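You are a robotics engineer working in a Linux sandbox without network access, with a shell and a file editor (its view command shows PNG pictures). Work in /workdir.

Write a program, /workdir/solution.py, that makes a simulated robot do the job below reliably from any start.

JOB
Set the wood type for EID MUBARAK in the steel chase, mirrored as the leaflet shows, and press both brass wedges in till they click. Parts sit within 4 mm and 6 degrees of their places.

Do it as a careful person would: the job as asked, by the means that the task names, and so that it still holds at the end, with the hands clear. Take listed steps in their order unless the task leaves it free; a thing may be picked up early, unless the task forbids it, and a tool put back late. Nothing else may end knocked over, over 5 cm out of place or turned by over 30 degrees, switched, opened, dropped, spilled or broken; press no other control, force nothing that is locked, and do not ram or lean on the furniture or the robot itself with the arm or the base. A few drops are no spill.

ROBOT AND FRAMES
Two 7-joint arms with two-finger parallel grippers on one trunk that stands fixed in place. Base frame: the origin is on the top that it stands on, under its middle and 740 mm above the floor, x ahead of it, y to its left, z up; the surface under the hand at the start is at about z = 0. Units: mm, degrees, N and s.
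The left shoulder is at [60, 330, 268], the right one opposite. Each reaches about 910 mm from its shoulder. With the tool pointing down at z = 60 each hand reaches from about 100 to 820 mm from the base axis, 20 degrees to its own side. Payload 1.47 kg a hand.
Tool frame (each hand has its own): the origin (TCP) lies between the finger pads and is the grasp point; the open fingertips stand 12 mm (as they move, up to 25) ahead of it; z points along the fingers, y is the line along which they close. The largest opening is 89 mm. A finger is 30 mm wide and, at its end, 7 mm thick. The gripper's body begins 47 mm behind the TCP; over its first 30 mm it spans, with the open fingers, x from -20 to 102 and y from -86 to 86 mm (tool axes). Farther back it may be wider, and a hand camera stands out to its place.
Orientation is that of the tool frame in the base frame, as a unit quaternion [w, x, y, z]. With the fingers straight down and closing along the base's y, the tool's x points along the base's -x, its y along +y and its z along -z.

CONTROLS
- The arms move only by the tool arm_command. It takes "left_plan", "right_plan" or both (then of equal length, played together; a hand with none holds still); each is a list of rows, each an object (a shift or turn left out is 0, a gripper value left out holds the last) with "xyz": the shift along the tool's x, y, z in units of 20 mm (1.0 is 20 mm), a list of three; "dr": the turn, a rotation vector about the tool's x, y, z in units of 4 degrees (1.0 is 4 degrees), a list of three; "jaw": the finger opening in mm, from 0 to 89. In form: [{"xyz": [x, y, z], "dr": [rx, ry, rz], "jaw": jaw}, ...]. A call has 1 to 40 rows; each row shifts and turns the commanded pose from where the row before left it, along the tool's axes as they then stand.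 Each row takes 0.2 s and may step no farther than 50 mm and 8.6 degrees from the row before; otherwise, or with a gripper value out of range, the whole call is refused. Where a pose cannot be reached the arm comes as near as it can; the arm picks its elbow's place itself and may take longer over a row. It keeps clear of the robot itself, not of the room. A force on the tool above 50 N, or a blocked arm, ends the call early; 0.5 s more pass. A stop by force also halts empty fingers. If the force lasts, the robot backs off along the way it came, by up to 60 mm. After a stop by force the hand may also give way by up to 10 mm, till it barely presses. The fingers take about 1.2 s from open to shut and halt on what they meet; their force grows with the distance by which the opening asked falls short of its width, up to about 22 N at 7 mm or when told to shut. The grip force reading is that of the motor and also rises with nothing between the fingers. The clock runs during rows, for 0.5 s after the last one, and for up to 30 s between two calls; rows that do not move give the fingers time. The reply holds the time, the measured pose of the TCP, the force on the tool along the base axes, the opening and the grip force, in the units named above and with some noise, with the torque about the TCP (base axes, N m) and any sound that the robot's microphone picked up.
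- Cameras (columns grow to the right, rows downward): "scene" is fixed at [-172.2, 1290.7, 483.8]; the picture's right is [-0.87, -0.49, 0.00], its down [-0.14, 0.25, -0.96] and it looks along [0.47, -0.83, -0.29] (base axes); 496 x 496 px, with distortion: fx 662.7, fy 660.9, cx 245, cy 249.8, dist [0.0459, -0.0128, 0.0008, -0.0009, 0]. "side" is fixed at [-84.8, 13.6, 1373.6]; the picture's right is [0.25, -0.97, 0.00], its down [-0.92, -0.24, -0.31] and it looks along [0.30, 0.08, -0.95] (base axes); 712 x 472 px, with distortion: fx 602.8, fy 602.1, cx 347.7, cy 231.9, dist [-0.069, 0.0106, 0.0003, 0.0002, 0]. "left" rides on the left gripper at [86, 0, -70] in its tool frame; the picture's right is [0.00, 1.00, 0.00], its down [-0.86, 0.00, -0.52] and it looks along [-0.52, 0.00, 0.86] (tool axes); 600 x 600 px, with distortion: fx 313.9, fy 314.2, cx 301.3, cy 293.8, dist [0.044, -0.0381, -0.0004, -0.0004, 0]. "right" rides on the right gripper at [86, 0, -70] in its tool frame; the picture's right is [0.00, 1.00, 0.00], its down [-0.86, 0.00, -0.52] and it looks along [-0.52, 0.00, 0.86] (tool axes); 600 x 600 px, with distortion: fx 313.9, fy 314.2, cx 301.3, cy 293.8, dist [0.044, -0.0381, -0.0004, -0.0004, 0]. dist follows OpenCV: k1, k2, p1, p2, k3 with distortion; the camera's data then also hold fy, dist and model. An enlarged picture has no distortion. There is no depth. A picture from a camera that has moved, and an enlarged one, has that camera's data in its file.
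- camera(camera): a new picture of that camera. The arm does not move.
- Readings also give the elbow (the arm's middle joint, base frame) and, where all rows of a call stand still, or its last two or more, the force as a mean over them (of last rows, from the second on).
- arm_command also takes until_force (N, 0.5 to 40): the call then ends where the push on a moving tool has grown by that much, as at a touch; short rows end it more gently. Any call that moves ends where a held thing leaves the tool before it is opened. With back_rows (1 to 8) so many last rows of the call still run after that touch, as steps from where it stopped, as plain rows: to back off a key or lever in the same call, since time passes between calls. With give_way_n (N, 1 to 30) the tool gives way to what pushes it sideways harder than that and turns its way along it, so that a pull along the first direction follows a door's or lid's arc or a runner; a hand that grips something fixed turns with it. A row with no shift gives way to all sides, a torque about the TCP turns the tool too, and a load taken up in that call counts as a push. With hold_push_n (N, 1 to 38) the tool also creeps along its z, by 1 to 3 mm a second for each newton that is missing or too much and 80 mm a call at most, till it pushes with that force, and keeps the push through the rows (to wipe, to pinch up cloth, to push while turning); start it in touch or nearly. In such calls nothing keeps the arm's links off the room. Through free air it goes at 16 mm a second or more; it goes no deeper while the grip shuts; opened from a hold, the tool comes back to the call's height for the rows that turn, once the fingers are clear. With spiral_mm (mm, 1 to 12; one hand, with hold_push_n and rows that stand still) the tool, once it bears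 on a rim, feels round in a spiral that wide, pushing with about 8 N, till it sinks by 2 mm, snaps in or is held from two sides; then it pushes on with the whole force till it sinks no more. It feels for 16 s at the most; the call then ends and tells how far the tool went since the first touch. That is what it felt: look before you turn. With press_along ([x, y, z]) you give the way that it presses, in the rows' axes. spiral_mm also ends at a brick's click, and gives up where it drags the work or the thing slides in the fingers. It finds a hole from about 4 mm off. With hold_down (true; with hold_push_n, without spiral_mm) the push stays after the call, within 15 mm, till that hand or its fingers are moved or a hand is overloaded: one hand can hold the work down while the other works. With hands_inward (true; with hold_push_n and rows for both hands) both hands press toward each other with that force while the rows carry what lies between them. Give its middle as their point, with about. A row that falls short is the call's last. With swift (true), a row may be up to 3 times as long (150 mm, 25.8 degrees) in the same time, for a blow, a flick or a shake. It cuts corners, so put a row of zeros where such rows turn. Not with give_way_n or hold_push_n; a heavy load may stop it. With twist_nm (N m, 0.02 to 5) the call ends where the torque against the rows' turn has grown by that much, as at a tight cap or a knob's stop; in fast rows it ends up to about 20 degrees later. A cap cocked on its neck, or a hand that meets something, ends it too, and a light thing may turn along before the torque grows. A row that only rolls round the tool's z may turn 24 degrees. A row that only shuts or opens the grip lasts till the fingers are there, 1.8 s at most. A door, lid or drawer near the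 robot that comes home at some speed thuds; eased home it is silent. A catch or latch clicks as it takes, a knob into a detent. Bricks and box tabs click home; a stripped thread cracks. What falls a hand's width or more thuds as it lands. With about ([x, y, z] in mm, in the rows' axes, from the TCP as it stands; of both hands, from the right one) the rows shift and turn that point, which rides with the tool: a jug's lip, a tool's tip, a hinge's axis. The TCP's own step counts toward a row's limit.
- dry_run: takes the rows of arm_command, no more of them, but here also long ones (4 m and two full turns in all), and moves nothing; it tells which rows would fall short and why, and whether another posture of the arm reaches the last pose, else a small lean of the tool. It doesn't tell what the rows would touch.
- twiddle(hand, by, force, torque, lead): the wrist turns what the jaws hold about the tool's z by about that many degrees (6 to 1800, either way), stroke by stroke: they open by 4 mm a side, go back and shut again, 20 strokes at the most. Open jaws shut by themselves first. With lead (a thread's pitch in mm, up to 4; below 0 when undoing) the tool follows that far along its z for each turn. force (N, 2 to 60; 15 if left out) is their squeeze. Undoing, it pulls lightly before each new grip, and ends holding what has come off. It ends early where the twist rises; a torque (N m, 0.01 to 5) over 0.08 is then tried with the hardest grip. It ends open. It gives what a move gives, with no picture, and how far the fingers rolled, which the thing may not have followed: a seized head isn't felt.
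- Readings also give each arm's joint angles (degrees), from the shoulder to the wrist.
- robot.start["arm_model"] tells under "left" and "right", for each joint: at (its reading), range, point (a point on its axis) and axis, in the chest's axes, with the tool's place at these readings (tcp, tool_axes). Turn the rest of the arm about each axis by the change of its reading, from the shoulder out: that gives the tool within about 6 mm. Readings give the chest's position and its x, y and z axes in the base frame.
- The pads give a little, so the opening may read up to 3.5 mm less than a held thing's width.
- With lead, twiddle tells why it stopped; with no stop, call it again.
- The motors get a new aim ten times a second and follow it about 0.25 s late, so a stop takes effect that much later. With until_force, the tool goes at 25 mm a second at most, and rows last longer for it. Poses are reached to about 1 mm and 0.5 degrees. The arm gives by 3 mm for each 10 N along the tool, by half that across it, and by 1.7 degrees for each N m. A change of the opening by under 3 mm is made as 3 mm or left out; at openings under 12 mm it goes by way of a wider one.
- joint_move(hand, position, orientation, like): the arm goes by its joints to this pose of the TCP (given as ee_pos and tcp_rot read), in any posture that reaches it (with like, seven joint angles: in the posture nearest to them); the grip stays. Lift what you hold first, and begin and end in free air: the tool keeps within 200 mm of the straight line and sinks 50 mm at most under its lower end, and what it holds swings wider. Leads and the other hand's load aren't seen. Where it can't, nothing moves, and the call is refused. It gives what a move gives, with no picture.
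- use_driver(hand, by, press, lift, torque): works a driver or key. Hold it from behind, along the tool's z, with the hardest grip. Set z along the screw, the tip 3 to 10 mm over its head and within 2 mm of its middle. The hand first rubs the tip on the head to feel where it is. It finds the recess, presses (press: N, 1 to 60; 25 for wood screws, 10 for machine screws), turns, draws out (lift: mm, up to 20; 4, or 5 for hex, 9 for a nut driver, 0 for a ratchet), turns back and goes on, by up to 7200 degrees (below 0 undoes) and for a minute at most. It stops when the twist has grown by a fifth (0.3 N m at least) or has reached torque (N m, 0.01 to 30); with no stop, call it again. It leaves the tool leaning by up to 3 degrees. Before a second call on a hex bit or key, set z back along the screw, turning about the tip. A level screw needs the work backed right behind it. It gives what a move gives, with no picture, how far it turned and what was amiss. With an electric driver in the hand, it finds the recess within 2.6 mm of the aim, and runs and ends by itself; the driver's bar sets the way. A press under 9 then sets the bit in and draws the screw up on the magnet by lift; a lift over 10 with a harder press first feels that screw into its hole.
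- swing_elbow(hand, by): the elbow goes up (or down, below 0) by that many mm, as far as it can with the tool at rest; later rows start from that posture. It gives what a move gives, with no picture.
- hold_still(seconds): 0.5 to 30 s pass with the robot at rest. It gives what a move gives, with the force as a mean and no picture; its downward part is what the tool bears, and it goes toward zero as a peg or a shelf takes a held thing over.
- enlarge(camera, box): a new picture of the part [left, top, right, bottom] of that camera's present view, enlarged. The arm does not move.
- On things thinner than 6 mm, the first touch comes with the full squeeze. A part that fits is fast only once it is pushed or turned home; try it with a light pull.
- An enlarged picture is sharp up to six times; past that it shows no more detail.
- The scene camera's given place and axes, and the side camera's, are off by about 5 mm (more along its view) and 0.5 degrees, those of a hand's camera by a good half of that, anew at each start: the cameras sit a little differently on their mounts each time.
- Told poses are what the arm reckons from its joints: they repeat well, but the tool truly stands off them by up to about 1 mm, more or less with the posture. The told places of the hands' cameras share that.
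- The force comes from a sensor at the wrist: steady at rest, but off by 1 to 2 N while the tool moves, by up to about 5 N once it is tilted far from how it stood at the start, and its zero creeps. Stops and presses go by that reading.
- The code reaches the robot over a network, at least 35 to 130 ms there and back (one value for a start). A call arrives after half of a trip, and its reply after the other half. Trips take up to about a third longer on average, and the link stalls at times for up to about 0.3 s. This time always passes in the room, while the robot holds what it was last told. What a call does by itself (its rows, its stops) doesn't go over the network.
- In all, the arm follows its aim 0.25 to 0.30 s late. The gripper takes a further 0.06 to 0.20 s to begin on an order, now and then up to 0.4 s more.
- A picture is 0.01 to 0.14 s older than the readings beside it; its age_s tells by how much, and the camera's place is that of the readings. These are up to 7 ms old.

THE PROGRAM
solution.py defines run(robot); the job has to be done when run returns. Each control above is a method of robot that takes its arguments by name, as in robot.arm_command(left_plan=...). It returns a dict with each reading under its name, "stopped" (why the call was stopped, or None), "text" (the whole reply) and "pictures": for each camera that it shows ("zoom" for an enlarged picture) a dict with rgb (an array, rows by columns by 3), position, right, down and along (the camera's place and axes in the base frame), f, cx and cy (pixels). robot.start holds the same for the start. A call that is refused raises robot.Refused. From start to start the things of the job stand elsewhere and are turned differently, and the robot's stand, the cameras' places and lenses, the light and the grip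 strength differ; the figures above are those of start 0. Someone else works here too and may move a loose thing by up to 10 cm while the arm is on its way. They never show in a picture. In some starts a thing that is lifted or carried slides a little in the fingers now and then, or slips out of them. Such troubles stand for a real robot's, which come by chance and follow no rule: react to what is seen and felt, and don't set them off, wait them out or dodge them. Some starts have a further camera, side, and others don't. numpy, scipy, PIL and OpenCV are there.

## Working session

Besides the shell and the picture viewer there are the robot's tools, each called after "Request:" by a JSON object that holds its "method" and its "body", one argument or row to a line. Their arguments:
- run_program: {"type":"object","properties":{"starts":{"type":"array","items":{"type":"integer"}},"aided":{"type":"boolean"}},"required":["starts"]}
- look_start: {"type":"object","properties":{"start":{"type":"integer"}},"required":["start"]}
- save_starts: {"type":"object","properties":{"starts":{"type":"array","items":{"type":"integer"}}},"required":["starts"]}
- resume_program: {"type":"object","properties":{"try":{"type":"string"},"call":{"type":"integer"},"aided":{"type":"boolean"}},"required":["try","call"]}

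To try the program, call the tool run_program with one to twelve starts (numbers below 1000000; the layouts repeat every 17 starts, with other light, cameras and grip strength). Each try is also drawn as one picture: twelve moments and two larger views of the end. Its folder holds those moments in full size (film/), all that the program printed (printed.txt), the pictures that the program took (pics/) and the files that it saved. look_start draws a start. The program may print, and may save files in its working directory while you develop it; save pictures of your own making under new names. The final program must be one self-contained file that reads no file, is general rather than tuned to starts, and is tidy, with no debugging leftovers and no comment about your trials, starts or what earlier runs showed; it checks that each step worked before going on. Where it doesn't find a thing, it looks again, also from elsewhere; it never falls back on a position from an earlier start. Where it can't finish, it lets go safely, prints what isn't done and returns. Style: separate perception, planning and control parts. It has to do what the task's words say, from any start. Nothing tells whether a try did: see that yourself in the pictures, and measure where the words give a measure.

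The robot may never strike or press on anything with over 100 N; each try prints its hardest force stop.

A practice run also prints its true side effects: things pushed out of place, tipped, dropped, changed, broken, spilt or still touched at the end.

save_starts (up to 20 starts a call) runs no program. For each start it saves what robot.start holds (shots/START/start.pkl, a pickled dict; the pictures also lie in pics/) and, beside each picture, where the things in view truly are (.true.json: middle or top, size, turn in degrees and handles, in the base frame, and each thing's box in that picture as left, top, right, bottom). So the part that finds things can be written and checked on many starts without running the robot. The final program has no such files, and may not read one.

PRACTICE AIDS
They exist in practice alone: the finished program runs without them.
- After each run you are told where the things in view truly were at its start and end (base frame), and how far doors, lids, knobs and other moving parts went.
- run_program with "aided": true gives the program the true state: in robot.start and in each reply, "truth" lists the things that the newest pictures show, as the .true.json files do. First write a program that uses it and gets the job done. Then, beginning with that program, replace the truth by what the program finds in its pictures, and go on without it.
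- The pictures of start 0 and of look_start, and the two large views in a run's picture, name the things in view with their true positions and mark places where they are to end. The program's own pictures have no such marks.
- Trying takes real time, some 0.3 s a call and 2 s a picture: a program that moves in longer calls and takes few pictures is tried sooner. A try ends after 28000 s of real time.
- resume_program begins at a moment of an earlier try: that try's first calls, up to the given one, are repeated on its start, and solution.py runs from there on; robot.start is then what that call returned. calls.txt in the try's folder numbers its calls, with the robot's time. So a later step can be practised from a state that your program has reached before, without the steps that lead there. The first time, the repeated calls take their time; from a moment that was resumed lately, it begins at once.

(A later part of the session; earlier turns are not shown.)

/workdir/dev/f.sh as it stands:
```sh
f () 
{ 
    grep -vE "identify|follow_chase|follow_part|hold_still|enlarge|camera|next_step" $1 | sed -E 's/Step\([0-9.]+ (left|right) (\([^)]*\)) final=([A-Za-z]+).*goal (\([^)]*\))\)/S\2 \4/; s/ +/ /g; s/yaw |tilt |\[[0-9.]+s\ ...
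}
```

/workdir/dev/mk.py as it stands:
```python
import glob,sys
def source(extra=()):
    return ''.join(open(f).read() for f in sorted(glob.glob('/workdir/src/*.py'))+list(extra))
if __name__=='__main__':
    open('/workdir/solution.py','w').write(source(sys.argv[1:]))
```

```bash
cd /workdir && python3 dev/mk.py dev/wrap.py && python3 -c "import solution" && awk 'length>120' src/*.py; cat dev/wrap.py | head -60; cat dev/sum.sh
```

```text
# ---------------- development wrapper ----------------
import pickle as _pickle, time as _time, traceback as _tb, zlib as _zlib, os as _os
_LOG = [None]; _T = [0.0, 0]
def _show(p): return '(%.1f %.1f %.1f yaw %.1f tilt %.1f)' % (*p[:3, 3], yaw_of(p), np.degrees(np.arccos(np.clip(p[2, 2], -1, 1))))
def _fmt(a):
    if isinstance(a, Part): return '%s%s%s' % (a.kind, '' if a.sure else '?', _show(a.pose))
    if isinstance(a, Step): return 'Step(%.1f %s %s final=%s g=%s open %.0f goal %s)' % (a.cost, a.side, a.key[1], a.final, np.round(a.grasp.pose[:3, 3], 1), a.grasp.opening, _show(a.goal))
    if isinstance(a, Slot): return 'slot:' + a.kind
    if isinstance(a, Picture): return 'pic'
    if isinstance(a, np.ndarray):
        if a.shape == (4, 4): return _show(a)
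        return str(np.round(a, 1).tolist()) if a.size <= 7 else 'arr%s' % (a.shape,)
    if isinstance(a, (list, tuple)): return '[%s]' % ' '.join(map(_fmt, a)) if len(a) <= 4 else 'list%d' % len(a)
    if callable(a): return 'fn'
    if isinstance(a, float): return '%.2f' % a
    return str(a)[:90]
def log(*a):
    if _LOG[0]: _LOG[0].write('%4d %6.1f %s\n' % (_T[1], _T[0], ' '.join(x if isinstance(x, str) else _fmt(x) for x in a))); _LOG[0].flush()
_depth = [0]
def _trace(cls, name, before=False):
    f = getattr(cls, name)
    def g(self, *a, **k):
        if before: log('  ' * _depth[0] + '> ' + name, *a)
        t = _time.process_time(); _depth[0] += 1
        try: r = f(self, *a, **k)
        finally: _depth[0] -= 1
        log('  ' * _depth[0] + '< ' + name, *a, '=>', r, '[%.1fs]' % (_time.process_time() - t), _show(self.chase) if name == 'follow_chase' and r else '')
        return r
    setattr(cls, name, g)
for _n in ('fill', 'press', 'take_step', 'survey', 'study_wedge', 'study_block', 'look_round', 'search', 'put_aside', 'check', 'find', 'find_parts', 'is_fast'):
    if hasattr(Job, _n): _trace(Job, _n, True)
for _c, _ns in ((Job, ('pick', 'put', 'lower', 'work_in', 'travel', 'carry', 'find_leaflet')), (Planner, ('next_step', 'clearing')), (Hands, ('calibrate',)),
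                (Scene, ('follow_chase', 'follow_part', 'identify', 'find_taper', 'follow_held', 'misfit', 'find_tumbled', 'find_bare', 'find_glyph', 'forget'))):
    for _n in _ns:
        if hasattr(_c, _n): _trace(_c, _n)
class _Recorder:
    def __init__(s, robot, out):
        s._r, s._f = robot, out and open(out, 'wb'); s.start, s.Refused = robot.start, robot.Refused
        s._save(('start', {}, robot.start))
    def _save(s, item):
        if s._f: _pickle.dump(_zlib.compress(_pickle.dumps(item), 1), s._f); s._f.flush()
    def __getattr__(s, name):
        def call(**k):
            try: r = getattr(s._r, name)(**k)
            except s.Refused as e:
                log('    REFUSED', name, str(e)[:300]); s._save((name, k, str(e))); raise
            _T[0] = r.get('t', _T[0]); _T[1] += 1; s._save((name, k, r))
            side = k.get('hand') or ('left' if 'left_plan' in k else 'right')
            if name in ('arm_command', 'joint_move'):
                rows = k.get(side + '_plan', [])
                log('      .', name[:3], side, 'n=%d' % len(rows), 'jaw=%s' % rows[0]['jaw'] if rows and 'jaw' in rows[0] else '', str(r[side + '_ee_pos']), 'o=%s' % r[side + '_opening'],
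                    'F', str(r[side + '_contact_force']), 'q', str([round(x) for x in r[side + '_joint angles']]), 'STOP ' + str(r['stopped'])[:110] if r.get('stopped') else '', 'HEARD ' + str(r['heard']) if r.get('heard') else '')
            elif name == 'dry_run':
                if any('short' in x for x in r): log('      . dry', r['text'][:400])
            else: log('      .', name, str(k))
            return r
        return call
_run = run
#!/bin/bash
# sum.sh RUNPREFIX : notable events per start
for d in /workdir/runs/$1_start*; do echo "== $(basename $d) $(tail -2 $d/printed.txt | tr '\n' ' ' | cut -c1-170)"
grep -E "< take_step.*=> [a-z]|< check.*False|< lower.*=> False|find_tumbled|< press.*False|is_fast|Traceback|> find " $d/log.txt | sed -E 's/Step\(.*\)\) /S /; s/ +/ /g; s/yaw |tilt |\[[0-9.]+s\]//g' | cut -c1-130
echo "   steps $(grep -c '< take_step' $d/log.txt) snaps $(grep -c 'HEARD snap' $d/log.txt) other sounds: $(grep -o 'HEARD.*' $d/log.txt | grep -v snap | tr '\n' ' ')"; done
```

Request:
{"method": "run_program", "body": {
  "starts": [78,79,80,81,82,83,84,85,86,87,88,89]
}}

```text
start 78: the program ran to its end; ended at 618 s after 424 calls; force stops 0; side effects: none; picture: runs/031_start78/film.png
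truly, at the start (base frame, mm): steel type chase middle [355.0, 2.0, 8.0], turned -88.0 degrees; crescent type block middle [472.0, -388.0, 12.0], turned -41.0 degrees; letter e type block middle [462.0, 243.0, 20.0], turned 152.0 degrees; letter i type block middle [395.0, -334.0, 12.0], turned 103.0 degrees; letter d type block middle [161.0, 80.0, 12.0], turned 100.0 degrees; star type block middle [130.0, 141.0, 12.0], turned -138.0 degrees; letter m type block middle [144.0, 8.0, 12.0], turned 109.0 degrees; letter u type block middle [236.0, 49.0, 12.0], turned -98.0 degrees; letter b type block middle [112.0, -71.0, 12.0], turned -169.0 degrees; letter a type block middle [209.0, -38.0, 12.0], turned -111.0 degrees; letter r type block middle [305.0, 320.0, 12.0], turned 155.0 degrees; letter a type block middle [232.0, -100.0, 12.0], turned 4.0 degrees; letter k type block middle [158.0, 249.0, 12.0], turned 57.0 degrees; brass wedge middle [414.0, 298.0, 10.0], turned 92.0 degrees; brass wedge middle [401.0, -192.0, 16.0], turned 43.0 degrees; type board middle [345.0, -238.0, 4.0], turned -90.0 degrees
truly, at the end (base frame, mm): steel type chase middle [355.0, 2.0, 8.0], turned -88.0 degrees; crescent type block middle [384.0, -52.0, 17.0], turned -88.0 degrees; letter e type block middle [384.0, -26.0, 17.0], turned -88.0 degrees; letter i type block middle [383.0, -9.0, 17.0], turned -88.0 degrees; letter d type block middle [382.0, 11.0, 17.0], turned -88.0 degrees; star type block middle [381.0, 40.0, 17.0], turned -88.0 degrees; letter m type block middle [330.0, -91.0, 17.0], turned -88.0 degrees; letter u type block middle [329.0, -59.0, 17.0], turned -88.0 degrees; letter b type block middle [328.0, -33.0, 17.0], turned -88.0 degrees; letter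 a type block middle [327.0, -6.0, 17.0], turned -88.0 degrees; letter r type block middle [326.0, 21.0, 17.0], turned -88.0 degrees; letter a type block middle [325.0, 49.0, 17.0], turned -88.0 degrees; letter k type block middle [324.0, 78.0, 17.0], turned -88.0 degrees; brass wedge middle [380.0, 66.0, 15.0], turned -88.0 degrees; brass wedge middle [323.0, 102.0, 15.0], turned 92.0 degrees; type board middle [346.0, 218.0, 4.0], turned -90.0 degrees
Done: the type is set and both wedges are pressed home.
sim 618 s, real 1134 s, 423 calls

start 79: the program ran to its end; ended at 732 s after 477 calls; force stops 0; side effects: none; picture: runs/031_start79/film.png
truly, at the start (base frame, mm): steel type chase middle [356.0, 0.0, 8.0], turned -87.0 degrees; crescent type block middle [476.0, -235.0, 20.0], turned 101.0 degrees; letter e type block middle [470.0, 64.0, 12.0], turned -44.0 degrees; letter i type block middle [439.0, -354.0, 12.0], turned 108.0 degrees; letter d type block middle [186.0, 97.0, 12.0], turned 85.0 degrees; star type block middle [230.0, 294.0, 18.0], turned -20.0 degrees; letter m type block middle [101.0, -76.0, 12.0], turned 77.0 degrees; letter u type block middle [445.0, 333.0, 12.0], turned 178.0 degrees; letter b type block middle [175.0, -1.0, 12.0], turned 29.0 degrees; letter a type block middle [355.0, -248.0, 20.0], turned 62.0 degrees; letter r type block middle [471.0, 226.0, 20.0], turned 12.0 degrees; letter a type block middle [472.0, -39.0, 12.0], turned 56.0 degrees; letter k type block middle [356.0, 319.0, 12.0], turned -66.0 degrees; brass wedge middle [126.0, 157.0, 8.0], turned 27.0 degrees; brass wedge middle [432.0, -170.0, 16.0], turned 62.0 degrees; type board middle [366.0, -231.0, 4.0], turned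 -87.0 degrees
truly, at the end (base frame, mm): steel type chase middle [356.0, -1.0, 8.0], turned -87.0 degrees; crescent type block middle [387.0, -54.0, 17.0], turned -87.0 degrees; letter e type block middle [386.0, -28.0, 17.0], turned -87.0 degrees; letter i type block middle [384.0, -11.0, 17.0], turned -87.0 degrees; letter d type block middle [384.0, 9.0, 17.0], turned -87.0 degrees; star type block middle [382.0, 39.0, 17.0], turned -87.0 degrees; letter m type block middle [333.0, -93.0, 17.0], turned -87.0 degrees; letter u type block middle [331.0, -62.0, 17.0], turned -87.0 degrees; letter b type block middle [330.0, -36.0, 17.0], turned -87.0 degrees; letter a type block middle [325.0, 46.0, 17.0], turned -87.0 degrees; letter r type block middle [327.0, 19.0, 17.0], turned -87.0 degrees; letter a type block middle [329.0, -9.0, 17.0], turned -87.0 degrees; letter k type block middle [324.0, 75.0, 17.0], turned -87.0 degrees; brass wedge middle [323.0, 99.0, 15.0], turned -87.0 degrees; brass wedge middle [381.0, 64.0, 15.0], turned -87.0 degrees; type board middle [345.0, 218.0, 4.0], turned -90.0 degrees
Done: the type is set and both wedges are pressed home.
sim 732 s, real 1311 s, 476 calls

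start 80: the program ran to its end; ended at 627 s after 404 calls; force stops 0; side effects: none; picture: runs/031_start80/film.png
truly, at the start (base frame, mm): steel type chase middle [504.0, 412.0, 8.0], turned -44.0 degrees; crescent type block middle [266.0, 54.0, 12.0], turned -76.0 degrees; letter e type block middle [693.0, 633.0, 12.0], turned 89.0 degrees; letter i type block middle [625.0, 247.0, 12.0], turned -155.0 degrees; letter d type block middle [668.0, 295.0, 12.0], turned -119.0 degrees; star type block middle [608.0, 461.0, 20.0], turned 11.0 degrees; letter m type block middle [526.0, 225.0, 12.0], turned -119.0 degrees; letter u type block middle [324.0, 382.0, 12.0], turned -12.0 degrees; letter b type block middle [436.0, 95.0, 20.0], turned -15.0 degrees; letter a type block middle [234.0, 431.0, 12.0], turned -9.0 degrees; letter r type block middle [569.0, 172.0, 12.0], turned 89.0 degrees; letter a type block middle [434.0, 265.0, 12.0], turned -134.0 degrees; letter k type block middle [453.0, 628.0, 12.0], turned -141.0 degrees; brass wedge middle [640.0, 661.0, 8.0], turned 88.0 degrees; brass wedge middle [323.0, 220.0, 16.0], turned 111.0 degrees; type board middle [377.0, 138.0, 4.0], turned -139.0 degrees
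truly, at the end (base frame, mm): steel type chase middle [504.0, 412.0, 8.0], turned -44.0 degrees; crescent type block middle [564.0, 394.0, 17.0], turned -44.0 degrees; letter e type block middle [545.0, 412.0, 17.0], turned -44.0 degrees; letter i type block middle [532.0, 425.0, 17.0], turned 136.0 degrees; letter d type block middle [518.0, 438.0, 17.0], turned -44.0 degrees; star type block middle [497.0, 459.0, 17.0], turned -44.0 degrees; letter m type block middle [550.0, 328.0, 17.0], turned -44.0 degrees; letter u type block middle [528.0, 350.0, 17.0], turned -44.0 degrees; letter b type block middle [509.0, 368.0, 17.0], turned -44.0 degrees; letter a type block middle [450.0, 426.0, 17.0], turned -44.0 degrees; letter r type block middle [470.0, 407.0, 17.0], turned -44.0 degrees; letter a type block middle [490.0, 388.0, 17.0], turned -44.0 degrees; letter k type block middle [429.0, 446.0, 17.0], turned -44.0 degrees; brass wedge middle [479.0, 476.0, 15.0], turned -46.0 degrees; brass wedge middle [412.0, 463.0, 15.0], turned -44.0 degrees; type board middle [377.0, 138.0, 4.0], turned -139.0 degrees
Done: the type is set and both wedges are pressed home.
sim 627 s, real 1158 s, 404 calls

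start 81: the program ran to its end; ended at 673 s after 449 calls; force stops 0; side effects: none; picture: runs/031_start81/film.png
truly, at the start (base frame, mm): steel type chase middle [345.0, 190.0, 8.0], turned -90.0 degrees; crescent type block middle [357.0, -155.0, 12.0], turned -17.0 degrees; letter e type block middle [204.0, 253.0, 12.0], turned -32.0 degrees; letter i type block middle [586.0, -65.0, 12.0], turned 155.0 degrees; letter d type block middle [212.0, 434.0, 20.0], turned 154.0 degrees; star type block middle [134.0, 459.0, 12.0], turned 73.0 degrees; letter m type block middle [252.0, -12.0, 20.0], turned -76.0 degrees; letter u type block middle [232.0, 518.0, 12.0], turned -97.0 degrees; letter b type block middle [313.0, 20.0, 20.0], turned 173.0 degrees; letter a type block middle [231.0, 165.0, 12.0], turned -36.0 degrees; letter r type block middle [476.0, 285.0, 12.0], turned 85.0 degrees; letter a type block middle [473.0, 23.0, 20.0], turned -72.0 degrees; letter k type block middle [418.0, 442.0, 20.0], turned 53.0 degrees; brass wedge middle [459.0, 227.0, 8.0], turned 154.0 degrees; brass wedge middle [229.0, 105.0, 8.0], turned 143.0 degrees; type board middle [345.0, -38.0, 4.0], turned -90.0 degrees
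truly, at the end (base frame, mm): steel type chase middle [345.0, 190.0, 8.0], turned -90.0 degrees; crescent type block middle [373.0, 135.0, 17.0], turned -90.0 degrees; letter e type block middle [373.0, 161.0, 17.0], turned -90.0 degrees; letter i type block middle [373.0, 179.0, 17.0], turned -90.0 degrees; letter d type block middle [373.0, 198.0, 17.0], turned -90.0 degrees; star type block middle [373.0, 228.0, 17.0], turned -90.0 degrees; letter m type block middle [317.0, 99.0, 17.0], turned -90.0 degrees; letter u type block middle [317.0, 130.0, 17.0], turned -90.0 degrees; letter b type block middle [317.0, 156.0, 17.0], turned -90.0 degrees; letter a type block middle [317.0, 183.0, 17.0], turned -90.0 degrees; letter r type block middle [317.0, 211.0, 17.0], turned -90.0 degrees; letter a type block middle [317.0, 238.0, 17.0], turned -90.0 degrees; letter k type block middle [317.0, 268.0, 17.0], turned -90.0 degrees; brass wedge middle [373.0, 253.0, 15.0], turned -90.0 degrees; brass wedge middle [317.0, 291.0, 15.0], turned -90.0 degrees; type board middle [341.0, 405.0, 4.0], turned -90.0 degrees
Done: the type is set and both wedges are pressed home.
sim 673 s, real 1204 s, 445 calls

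start 82: the program ran to its end; ended at 841 s after 590 calls; force stops 0; side effects: none; picture: runs/031_start82/film.png
truly, at the start (base frame, mm): steel type chase middle [328.0, 182.0, 8.0], turned -90.0 degrees; crescent type block middle [216.0, 81.0, 12.0], turned -170.0 degrees; letter e type block middle [141.0, 508.0, 12.0], turned 95.0 degrees; letter i type block middle [396.0, -88.0, 20.0], turned 96.0 degrees; letter d type block middle [445.0, 285.0, 12.0], turned 136.0 degrees; star type block middle [531.0, 528.0, 12.0], turned -33.0 degrees; letter m type block middle [135.0, -136.0, 12.0], turned 176.0 degrees; letter u type block middle [193.0, 147.0, 12.0], turned 26.0 degrees; letter b type block middle [240.0, -5.0, 20.0], turned -163.0 degrees; letter a type block middle [305.0, -126.0, 15.0], turned -106.0 degrees; letter r type block middle [350.0, 446.0, 20.0], turned -10.0 degrees; letter a type block middle [321.0, -182.0, 12.0], turned 164.0 degrees; letter k type block middle [153.0, 227.0, 12.0], turned 124.0 degrees; brass wedge middle [534.0, 442.0, 8.0], turned 4.0 degrees; brass wedge middle [444.0, 91.0, 8.0], turned -150.0 degrees; type leaflet middle [617.0, 193.0, 133.0], turned -89.0 degrees
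truly, at the end (base frame, mm): steel type chase middle [328.0, 182.0, 8.0], turned -90.0 degrees; crescent type block middle [356.0, 126.0, 17.0], turned -90.0 degrees; letter e type block middle [356.0, 153.0, 17.0], turned -90.0 degrees; letter i type block middle [356.0, 170.0, 17.0], turned -90.0 degrees; letter d type block middle [356.0, 190.0, 17.0], turned -90.0 degrees; star type block middle [356.0, 219.0, 17.0], turned -90.0 degrees; letter m type block middle [300.0, 90.0, 17.0], turned -90.0 degrees; letter u type block middle [300.0, 122.0, 17.0], turned -90.0 degrees; letter b type block middle [300.0, 148.0, 17.0], turned -90.0 degrees; letter a type block middle [300.0, 175.0, 17.0], turned -90.0 degrees; letter r type block middle [300.0, 202.0, 17.0], turned -90.0 degrees; letter a type block middle [301.0, 230.0, 17.0], turned -90.0 degrees; letter k type block middle [300.0, 259.0, 17.0], turned -90.0 degrees; brass wedge middle [301.0, 283.0, 15.0], turned -90.0 degrees; brass wedge middle [356.0, 244.0, 15.0], turned 90.0 degrees; type board middle [345.0, -38.0, 4.0], turned -90.0 degrees
Done: the type is set and both wedges are pressed home.
sim 841 s, real 1594 s, 588 calls

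start 83: the program ran to its end; ended at 485 s after 302 calls; force stops 0; side effects: none; picture: runs/031_start83/film.png
truly, at the start (base frame, mm): steel type chase middle [344.0, 206.0, 8.0], turned 2.0 degrees; crescent type block middle [310.0, 79.0, 12.0], turned 90.0 degrees; letter e type block middle [188.0, 406.0, 12.0], turned -38.0 degrees; letter i type block middle [272.0, -138.0, 12.0], turned 105.0 degrees; letter d type block middle [134.0, 225.0, 12.0], turned 124.0 degrees; star type block middle [112.0, 471.0, 12.0], turned 124.0 degrees; letter m type block middle [136.0, -29.0, 12.0], turned 82.0 degrees; letter u type block middle [285.0, 532.0, 12.0], turned 173.0 degrees; letter b type block middle [250.0, -75.0, 20.0], turned 139.0 degrees; letter a type block middle [489.0, -43.0, 16.0], turned 6.0 degrees; letter r type block middle [412.0, 502.0, 16.0], turned -15.0 degrees; letter a type block middle [380.0, -130.0, 12.0], turned 23.0 degrees; letter k type block middle [273.0, 473.0, 20.0], turned -107.0 degrees; brass wedge middle [307.0, 335.0, 10.0], turned -113.0 degrees; brass wedge middle [129.0, 54.0, 8.0], turned -147.0 degrees; type board middle [345.0, -38.0, 4.0], turned -90.0 degrees
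truly, at the end (base frame, mm): steel type chase middle [344.0, 206.0, 8.0], turned 2.0 degrees; crescent type block middle [399.0, 236.0, 17.0], turned 2.0 degrees; letter e type block middle [372.0, 236.0, 17.0], turned 2.0 degrees; letter i type block middle [355.0, 235.0, 17.0], turned 2.0 degrees; letter d type block middle [335.0, 234.0, 17.0], turned 2.0 degrees; star type block middle [305.0, 233.0, 17.0], turned 2.0 degrees; letter m type block middle [136.0, -29.0, 12.0], turned 82.0 degrees; letter u type block middle [285.0, 532.0, 12.0], turned 173.0 degrees; letter b type block middle [250.0, -75.0, 20.0], turned 139.0 degrees; letter a type block middle [489.0, -43.0, 16.0], turned 6.0 degrees; letter r type block middle [412.0, 502.0, 16.0], turned -15.0 degrees; letter a type block middle [380.0, -130.0, 12.0], turned 23.0 degrees; letter k type block middle [273.0, 473.0, 20.0], turned -107.0 degrees; brass wedge middle [281.0, 232.0, 17.0], turned 2.0 degrees; brass wedge middle [129.0, 54.0, 8.0], turned -147.0 degrees; type board middle [345.0, 418.0, 4.0], turned -90.0 degrees
Not finished: the wedge could not be set (not in its place: wedge, M, U, B, A, R, A, K, wedge; wedges pressed home: 0 of 2).
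sim 485 s, real 933 s, 296 calls

start 84: the program ran to its end; ended at 556 s after 373 calls; force stops 0; side effects: none; picture: runs/031_start84/film.png
truly, at the start (base frame, mm): steel type chase middle [367.0, 27.0, 8.0], turned -179.0 degrees; crescent type block middle [455.0, -111.0, 12.0], turned -173.0 degrees; letter e type block middle [549.0, 295.0, 12.0], turned -99.0 degrees; letter i type block middle [94.0, -197.0, 12.0], turned -79.0 degrees; letter d type block middle [486.0, 144.0, 15.0], turned 162.0 degrees; star type block middle [364.0, 296.0, 17.0], turned -179.0 degrees; letter m type block middle [333.0, -119.0, 12.0], turned -113.0 degrees; letter u type block middle [126.0, 149.0, 12.0], turned 45.0 degrees; letter b type block middle [219.0, -329.0, 15.0], turned -159.0 degrees; letter a type block middle [252.0, -118.0, 12.0], turned 105.0 degrees; letter r type block middle [160.0, 224.0, 12.0], turned -3.0 degrees; letter a type block middle [170.0, 41.0, 12.0], turned 115.0 degrees; letter k type block middle [374.0, 229.0, 20.0], turned -87.0 degrees; brass wedge middle [479.0, 249.0, 15.0], turned 0.0 degrees; brass wedge middle [346.0, -298.0, 16.0], turned 28.0 degrees; type board middle [354.0, -246.0, 4.0], turned -84.0 degrees
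truly, at the end (base frame, mm): steel type chase middle [367.0, 27.0, 8.0], turned -179.0 degrees; crescent type block middle [312.0, -2.0, 17.0], turned -179.0 degrees; letter e type block middle [339.0, -1.0, 17.0], turned -179.0 degrees; letter i type block middle [356.0, -1.0, 17.0], turned 1.0 degrees; letter d type block middle [376.0, -1.0, 17.0], turned -180.0 degrees; star type block middle [406.0, 0.0, 17.0], turned -179.0 degrees; letter m type block middle [276.0, 53.0, 17.0], turned -179.0 degrees; letter u type block middle [307.0, 54.0, 17.0], turned -179.0 degrees; letter b type block middle [333.0, 54.0, 17.0], turned -179.0 degrees; letter a type block middle [415.0, 56.0, 17.0], turned -179.0 degrees; letter r type block middle [388.0, 55.0, 17.0], turned -179.0 degrees; letter a type block middle [360.0, 55.0, 17.0], turned -179.0 degrees; letter k type block middle [445.0, 56.0, 17.0], turned -179.0 degrees; brass wedge middle [468.0, 56.0, 15.0], turned -179.0 degrees; brass wedge middle [431.0, 0.0, 15.0], turned -179.0 degrees; type leaflet middle [611.0, -26.0, 133.0], turned -90.0 degrees
Done: the type is set and both wedges are pressed home.
sim 556 s, real 1023 s, 373 calls

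start 85: the program ran to its end; ended at 649 s after 428 calls; force stops 0; side effects: none; picture: runs/031_start85/film.png
truly, at the start (base frame, mm): steel type chase middle [264.0, 226.0, 8.0], turned 4.0 degrees; crescent type block middle [524.0, -71.0, 12.0], turned 82.0 degrees; letter e type block middle [131.0, 420.0, 12.0], turned 150.0 degrees; letter i type block middle [335.0, -202.0, 12.0], turned 22.0 degrees; letter d type block middle [315.0, 347.0, 20.0], turned -38.0 degrees; star type block middle [458.0, 395.0, 20.0], turned 93.0 degrees; letter m type block middle [406.0, -23.0, 20.0], turned -110.0 degrees; letter u type block middle [518.0, 507.0, 12.0], turned -161.0 degrees; letter b type block middle [279.0, 84.0, 12.0], turned 96.0 degrees; letter a type block middle [468.0, 93.0, 12.0], turned 140.0 degrees; letter r type block middle [444.0, 181.0, 12.0], turned -58.0 degrees; letter a type block middle [425.0, -93.0, 20.0], turned 131.0 degrees; letter k type block middle [293.0, 388.0, 20.0], turned -5.0 degrees; brass wedge middle [341.0, 527.0, 8.0], turned 80.0 degrees; brass wedge middle [458.0, 256.0, 8.0], turned 166.0 degrees; type board middle [347.0, -40.0, 4.0], turned -91.0 degrees
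truly, at the end (base frame, mm): steel type chase middle [264.0, 226.0, 8.0], turned 4.0 degrees; crescent type block middle [317.0, 258.0, 17.0], turned 4.0 degrees; letter e type block middle [291.0, 256.0, 17.0], turned 4.0 degrees; letter i type block middle [273.0, 254.0, 17.0], turned 4.0 degrees; letter d type block middle [254.0, 253.0, 17.0], turned 4.0 degrees; star type block middle [224.0, 251.0, 17.0], turned 4.0 degrees; letter m type block middle [357.0, 205.0, 17.0], turned 4.0 degrees; letter u type block middle [326.0, 202.0, 17.0], turned 4.0 degrees; letter b type block middle [300.0, 200.0, 17.0], turned 4.0 degrees; letter a type block middle [273.0, 198.0, 17.0], turned 4.0 degrees; letter r type block middle [245.0, 196.0, 17.0], turned 4.0 degrees; letter a type block middle [218.0, 194.0, 17.0], turned 4.0 degrees; letter k type block middle [189.0, 192.0, 17.0], turned 4.0 degrees; brass wedge middle [165.0, 190.0, 15.0], turned 4.0 degrees; brass wedge middle [199.0, 249.0, 15.0], turned 4.0 degrees; type board middle [354.0, 403.0, 4.0], turned -90.0 degrees
Done: the type is set and both wedges are pressed home.
sim 649 s, real 1179 s, 420 calls

start 86: the program ran to its end; ended at 592 s after 389 calls; force stops 0; side effects: none; picture: runs/031_start86/film.png
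truly, at the start (base frame, mm): steel type chase middle [329.0, 98.0, 8.0], turned -92.0 degrees; crescent type block middle [458.0, -8.0, 12.0], turned 17.0 degrees; letter e type block middle [473.0, 420.0, 16.0], turned 123.0 degrees; letter i type block middle [435.0, 181.0, 12.0], turned 121.0 degrees; letter d type block middle [193.0, 173.0, 12.0], turned -97.0 degrees; star type block middle [116.0, 138.0, 12.0], turned 154.0 degrees; letter m type block middle [338.0, -266.0, 12.0], turned -129.0 degrees; letter u type block middle [396.0, 333.0, 20.0], turned 173.0 degrees; letter b type block middle [527.0, -170.0, 12.0], turned 78.0 degrees; letter a type block middle [244.0, -181.0, 20.0], turned 93.0 degrees; letter r type block middle [262.0, 421.0, 20.0], turned 118.0 degrees; letter a type block middle [455.0, 81.0, 12.0], turned -115.0 degrees; letter k type block middle [201.0, -8.0, 12.0], turned 123.0 degrees; brass wedge middle [434.0, 278.0, 16.0], turned 65.0 degrees; brass wedge middle [492.0, 196.0, 8.0], turned 19.0 degrees; type board middle [329.0, -152.0, 4.0], turned -89.0 degrees
truly, at the end (base frame, mm): steel type chase middle [329.0, 98.0, 8.0], turned -92.0 degrees; crescent type block middle [355.0, 42.0, 17.0], turned -92.0 degrees; letter e type block middle [357.0, 68.0, 17.0], turned -92.0 degrees; letter i type block middle [357.0, 86.0, 17.0], turned -92.0 degrees; letter d type block middle [358.0, 105.0, 17.0], turned -92.0 degrees; star type block middle [359.0, 135.0, 17.0], turned -92.0 degrees; letter m type block middle [298.0, 8.0, 17.0], turned -92.0 degrees; letter u type block middle [299.0, 39.0, 17.0], turned -92.0 degrees; letter b type block middle [300.0, 65.0, 17.0], turned -92.0 degrees; letter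 a type block middle [303.0, 148.0, 17.0], turned -93.0 degrees; letter r type block middle [302.0, 120.0, 17.0], turned -92.0 degrees; letter a type block middle [301.0, 92.0, 17.0], turned -92.0 degrees; letter k type block middle [304.0, 177.0, 17.0], turned -93.0 degrees; brass wedge middle [360.0, 160.0, 15.0], turned -92.0 degrees; brass wedge middle [305.0, 200.0, 15.0], turned -92.0 degrees; type board middle [329.0, -152.0, 4.0], turned -89.0 degrees
Done: the type is set and both wedges are pressed home.
sim 592 s, real 1095 s, 389 calls

start 87: the program ran to its end; ended at 604 s after 400 calls; force stops 0; side effects: none; picture: runs/031_start87/film.png
truly, at the start (base frame, mm): steel type chase middle [379.0, -12.0, 8.0], turned -103.0 degrees; crescent type block middle [170.0, -296.0, 12.0], turned -76.0 degrees; letter e type block middle [330.0, 194.0, 20.0], turned -152.0 degrees; letter i type block middle [179.0, -78.0, 12.0], turned -151.0 degrees; letter d type block middle [179.0, 144.0, 12.0], turned -167.0 degrees; star type block middle [513.0, 326.0, 12.0], turned 72.0 degrees; letter m type block middle [222.0, 21.0, 12.0], turned 71.0 degrees; letter u type block middle [148.0, 254.0, 12.0], turned -50.0 degrees; letter b type block middle [241.0, -39.0, 12.0], turned 68.0 degrees; letter a type block middle [495.0, -264.0, 16.0], turned -29.0 degrees; letter r type block middle [565.0, 249.0, 12.0], turned -156.0 degrees; letter a type block middle [126.0, -19.0, 12.0], turned -42.0 degrees; letter k type block middle [463.0, 253.0, 20.0], turned 109.0 degrees; brass wedge middle [227.0, 242.0, 16.0], turned -51.0 degrees; brass wedge middle [273.0, -310.0, 16.0], turned 166.0 degrees; type board middle [350.0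, -253.0, 4.0], turned -87.0 degrees
truly, at the end (base frame, mm): steel type chase middle [379.0, -12.0, 8.0], turned -103.0 degrees; crescent type block middle [394.0, -72.0, 17.0], turned -103.0 degrees; letter e type block middle [400.0, -46.0, 17.0], turned -103.0 degrees; letter i type block middle [404.0, -29.0, 17.0], turned 77.0 degrees; letter d type block middle [408.0, -10.0, 17.0], turned -103.0 degrees; star type block middle [415.0, 19.0, 17.0], turned -103.0 degrees; letter m type block middle [331.0, -94.0, 17.0], turned -103.0 degrees; letter u type block middle [338.0, -64.0, 17.0], turned -103.0 degrees; letter b type block middle [344.0, -38.0, 17.0], turned -103.0 degrees; letter a type block middle [363.0, 42.0, 17.0], turned -103.0 degrees; letter r type block middle [356.0, 15.0, 17.0], turned -103.0 degrees; letter a type block middle [350.0, -12.0, 17.0], turned -103.0 degrees; letter k type block middle [370.0, 70.0, 17.0], turned -103.0 degrees; brass wedge middle [421.0, 43.0, 15.0], turned 77.0 degrees; brass wedge middle [375.0, 93.0, 15.0], turned -104.0 degrees; type board middle [350.0, -253.0, 4.0], turned -87.0 degrees
Done: the type is set and both wedges are pressed home.
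sim 604 s, real 1161 s, 400 calls

start 88: the program ran to its end; ended at 627 s after 428 calls; force stops 0; side effects: none; picture: runs/031_start88/film.png
truly, at the start (base frame, mm): steel type chase middle [330.0, 1.0, 8.0], turned -88.0 degrees; crescent type block middle [185.0, 8.0, 12.0], turned 84.0 degrees; letter e type block middle [429.0, 318.0, 20.0], turned 48.0 degrees; letter i type block middle [468.0, -187.0, 12.0], turned 176.0 degrees; letter d type block middle [150.0, 79.0, 12.0], turned 171.0 degrees; star type block middle [207.0, 133.0, 12.0], turned 124.0 degrees; letter m type block middle [376.0, -372.0, 12.0], turned -25.0 degrees; letter u type block middle [135.0, 266.0, 12.0], turned 58.0 degrees; letter b type block middle [380.0, -293.0, 20.0], turned -42.0 degrees; letter a type block middle [281.0, -199.0, 20.0], turned -38.0 degrees; letter r type block middle [439.0, 89.0, 12.0], turned -173.0 degrees; letter a type block middle [306.0, -292.0, 20.0], turned 84.0 degrees; letter k type block middle [452.0, 262.0, 20.0], turned -167.0 degrees; brass wedge middle [212.0, -62.0, 8.0], turned 21.0 degrees; brass wedge middle [459.0, -53.0, 8.0], turned -93.0 degrees; type leaflet middle [619.0, -10.0, 133.0], turned -90.0 degrees
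truly, at the end (base frame, mm): steel type chase middle [330.0, 1.0, 8.0], turned -88.0 degrees; crescent type block middle [360.0, -54.0, 17.0], turned -88.0 degrees; letter e type block middle [359.0, -27.0, 17.0], turned -88.0 degrees; letter i type block middle [359.0, -10.0, 17.0], turned -88.0 degrees; letter d type block middle [358.0, 10.0, 17.0], turned -88.0 degrees; star type block middle [357.0, 39.0, 17.0], turned -88.0 degrees; letter m type block middle [306.0, -91.0, 17.0], turned -88.0 degrees; letter u type block middle [304.0, -60.0, 17.0], turned -88.0 degrees; letter b type block middle [303.0, -34.0, 17.0], turned -88.0 degrees; letter a type block middle [303.0, -7.0, 17.0], turned -88.0 degrees; letter r type block middle [302.0, 21.0, 17.0], turned -88.0 degrees; letter a type block middle [301.0, 48.0, 17.0], turned -88.0 degrees; letter k type block middle [300.0, 77.0, 17.0], turned -88.0 degrees; brass wedge middle [299.0, 101.0, 15.0], turned 92.0 degrees; brass wedge middle [356.0, 65.0, 15.0], turned -88.0 degrees; type leaflet middle [619.0, -10.0, 133.0], turned -90.0 degrees
Done: the type is set and both wedges are pressed home.
sim 627 s, real 1176 s, 428 calls

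start 89: the program ran to its end; ended at 572 s after 381 calls; force stops 0; side effects: none; picture: runs/031_start89/film.png
truly, at the start (base frame, mm): steel type chase middle [345.0, -10.0, 8.0], turned -90.0 degrees; crescent type block middle [519.0, -300.0, 12.0], turned -26.0 degrees; letter e type block middle [193.0, -7.0, 12.0], turned 90.0 degrees; letter i type block middle [165.0, -98.0, 12.0], turned -52.0 degrees; letter d type block middle [416.0, 315.0, 12.0], turned -48.0 degrees; star type block middle [465.0, 104.0, 12.0], turned 144.0 degrees; letter m type block middle [150.0, -244.0, 12.0], turned 80.0 degrees; letter u type block middle [485.0, 177.0, 17.0], turned 127.0 degrees; letter b type block middle [232.0, -115.0, 12.0], turned -146.0 degrees; letter a type block middle [325.0, -211.0, 20.0], turned 116.0 degrees; letter r type block middle [237.0, 329.0, 12.0], turned 166.0 degrees; letter a type block middle [262.0, -326.0, 16.0], turned -123.0 degrees; letter k type block middle [95.0, 143.0, 12.0], turned 123.0 degrees; brass wedge middle [184.0, 116.0, 8.0], turned 114.0 degrees; brass wedge middle [392.0, -297.0, 16.0], turned -99.0 degrees; type leaflet middle [615.0, -13.0, 133.0], turned -90.0 degrees
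truly, at the end (base frame, mm): steel type chase middle [345.0, -10.0, 8.0], turned -90.0 degrees; crescent type block middle [373.0, -65.0, 17.0], turned -90.0 degrees; letter e type block middle [373.0, -39.0, 17.0], turned -90.0 degrees; letter i type block middle [373.0, -21.0, 17.0], turned 90.0 degrees; letter d type block middle [373.0, -2.0, 17.0], turned -90.0 degrees; star type block middle [373.0, 28.0, 17.0], turned -90.0 degrees; letter m type block middle [317.0, -101.0, 17.0], turned -90.0 degrees; letter u type block middle [317.0, -70.0, 17.0], turned -90.0 degrees; letter b type block middle [317.0, -44.0, 17.0], turned -90.0 degrees; letter a type block middle [317.0, -17.0, 17.0], turned -90.0 degrees; letter r type block middle [317.0, 11.0, 17.0], turned -90.0 degrees; letter a type block middle [317.0, 38.0, 17.0], turned -90.0 degrees; letter k type block middle [317.0, 68.0, 17.0], turned -90.0 degrees; brass wedge middle [373.0, 53.0, 15.0], turned -91.0 degrees; brass wedge middle [317.0, 91.0, 15.0], turned -90.0 degrees; type board middle [345.0, -238.0, 4.0], turned -90.0 degrees
Done: the type is set and both wedges are pressed home.
sim 572 s, real 1074 s, 378 calls
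```

```bash
cd /workdir && dev/sum.sh 031; source dev/f.sh; grep -n "> fill slot:wedge" runs/031_start83/log.txt
```

```text
== 031_start78 Done: the type is set and both wedges are pressed home. sim 618 s, real 1134 s, 423 calls 
 31 41.2 > find fn
 166 248.0 < take_step wedge(144.1 -160.7 54.9 1.9 0.1) S => lost  
 302 440.8 < take_step A(267.0 -42.5 61.2 -30.9 0.3) S => lost  
 327 477.0 < take_step K(157.0 249.6 11.6 56.2 0.0) S => unreachable  
 332 484.4 < take_step K(157.8 248.1 11.6 56.3 0.0) S => unreachable  
   steps 21 snaps 2 other sounds: 
== 031_start79 Done: the type is set and both wedges are pressed home. sim 732 s, real 1311 s, 476 calls 
 34 47.2 > find fn
 127 192.5 < take_step I(426.8 -297.3 60.5 133.3 0.5) S => lost  
 242 370.0 < take_step M(164.9 -79.5 60.2 32.7 0.3) S => lost  
 258 393.9 < lower M(333.5 -88.6 59.8 -87.4 0.3) S (333.7 -93.0 44.1 -87.5 165.4) => False  
 262 397.3 < take_step M(333.5 -88.6 59.8 -87.4 0.3) S => lost  
   steps 23 snaps 2 other sounds: 
== 031_start80 Done: the type is set and both wedges are pressed home. sim 627 s, real 1158 s, 404 calls 
 23 29.5 > find fn
 23 29.5 < take_step crescent(264.8 55.6 11.5 -76.6 0.0) S => unreachable  
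 23 29.5 < take_step crescent(264.8 55.6 11.5 -76.6 0.0) S => unreachable  
 23 29.5 < take_step crescent(264.8 55.6 11.5 -76.6 0.0) S => unreachable  
 23 29.5 < take_step crescent(264.8 55.6 11.5 -76.6 0.0) S => unreachable  
 23 29.5 < take_step crescent(264.8 55.6 11.5 -76.6 0.0) S => unreachable  
 23 29.5 < take_step crescent(264.8 55.6 11.5 -76.6 0.0) S => unreachable  
 23 29.5 < take_step crescent(264.8 55.6 11.5 -76.6 0.0) S => unreachable  
 23 29.5 < take_step crescent(264.8 55.6 11.5 -76.6 0.0) S => unreachable  
 23 29.5 < take_step crescent(264.8 55.6 11.5 -76.6 0.0) S => unreachable  
 23 29.5 < take_step crescent(264.8 55.6 11.5 -76.6 0.0) S => unreachable  
 23 29.5 < take_step crescent(264.8 55.6 11.5 -76.6 0.0) S => unreachable  
 97 190.9 < take_step M(335.6 544.1 55.2 -118.8 0.1) S => lost  
 100 195.4 < take_step I(535.0 239.7 11.5 61.0 0.0) S => elsewhere  
 212 357.6 < take_step M(406.8 465.1 60.0 -99.6 0.3) S => lost  
 316 499.3 < take_step A(424.6 430.0 59.7 -40.2 0.4) S => lost  
   steps 32 snaps 2 other sounds: 
== 031_start81 Done: the type is set and both wedges are pressed home. sim 673 s, real 1204 s, 445 calls 
 29 37.4 > find fn
   steps 20 snaps 2 other sounds: 
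== 031_start82 Done: the type is set and both wedges are pressed home. sim 841 s, real 1594 s, 588 calls 
 38 37.8 > find fn
 74 93.9 > find fn None
 214 266.6 < take_step star(530.4 527.1 11.5 -33.0 0.0) S => missed  
 253 319.9 < take_step wedge(443.9 91.9 56.2 -30.0 90.1) S => lost  
 407 547.4 < take_step R(322.0 307.0 60.0 -56.3 0.1) S => lost  
 410 551.2 < find_tumbled pic R [322.0, 307.0, 60.0] 108 => None  
 413 557.6 < find_tumbled pic R [322.0, 307.0, 60.0] 108 => None  
 416 565.8 < find_tumbled pic R [322.0, 307.0, 60.0] 108 => None  
 419 571.9 < find_tumbled pic R [322.0, 307.0, 60.0] 108 => None  
   steps 22 snaps 2 other sounds: 
== 031_start83 Not finished: the wedge could not be set (not in its place: wedge, M, U, B, A, R, A, K, wedge; wedges pressed home: 0 of 2). sim 485 s, real 933 s, 296 calls 
 31 38.4 > find fn
 57 73.5 < take_step E(187.5 405.5 11.5 -38.0 0.0) S => unreachable  
 64 82.5 < take_step E(187.7 407.2 11.5 -38.2 0.0) S => unreachable  
 68 86.3 < take_step E(188.2 406.9 11.5 -38.0 0.0) S => unreachable  
 73 93.7 < take_step E(187.9 405.4 11.6 -38.0 0.0) S => unreachable  
 74 93.7 < take_step E(187.9 405.4 11.6 -38.0 0.0) S => unreachable  
 136 195.1 < take_step D(134.4 224.4 11.6 123.8 0.0) S => unreachable  
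 247 366.1 < press wedge(283.4 232.4 16.6 1.6 7.3) => False  
 261 381.9 < take_step wedge(277.4 231.7 25.2 1.8 0.0) S => missed  
 289 449.1 < take_step wedge?(279.7 231.9 12.3 -100.0 90.0) S => elsewhere  
   steps 17 snaps 0 other sounds: 
== 031_start84 Done: the type is set and both wedges are pressed home. sim 556 s, real 1023 s, 373 calls 
 31 38.7 > find fn
 227 339.2 < take_step B(213.9 -330.1 13.4 -159.0 7.9) S => elsewhere  
 230 342.9 < take_step B(213.9 -330.1 13.4 -159.0 7.9) S => elsewhere  
   steps 19 snaps 2 other sounds: 
== 031_start85 Done: the type is set and both wedges are pressed home. sim 649 s, real 1179 s, 420 calls 
 29 32.2 > find fn
 241 382.4 < take_step U(403.8 331.0 60.0 86.5 0.4) S => lost  
   steps 19 snaps 2 other sounds: 
== 031_start86 Done: the type is set and both wedges are pressed home. sim 592 s, real 1095 s, 389 calls 
 29 36.3 > find fn
 233 361.7 < take_step B(527.0 -170.5 11.7 78.3 0.0) S => elsewhere  
   steps 18 snaps 2 other sounds: 
== 031_start87 Done: the type is set and both wedges are pressed home. sim 604 s, real 1161 s, 400 calls 
 28 35.0 > find fn
   steps 19 snaps 2 other sounds: 
== 031_start88 Done: the type is set and both wedges are pressed home. sim 627 s, real 1176 s, 428 calls 
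 29 34.9 > find fn
 38 51.0 < take_step crescent(184.4 8.4 11.5 84.3 0.0) S => missed  
 90 124.0 < take_step E(377.5 60.3 59.6 -54.0 0.4) S => lost  
 230 340.4 < take_step U(134.2 266.1 11.5 57.3 0.0) S => unreachable  
 397 579.0 < take_step wedge(250.2 29.7 59.4 -76.4 0.4) S => lost  
   steps 22 snaps 2 other sounds: 
== 031_start89 Done: the type is set and both wedges are pressed home. sim 572 s, real 1074 s, 378 calls 
 34 42.5 > find fn
 263 400.4 < take_step R(237.3 328.3 11.5 166.7 0.0) S => missed  
   steps 17 snaps 2 other sounds: 
526: 200  291.1 > fill slot:wedge
674: 253  371.9 > fill slot:wedge
```

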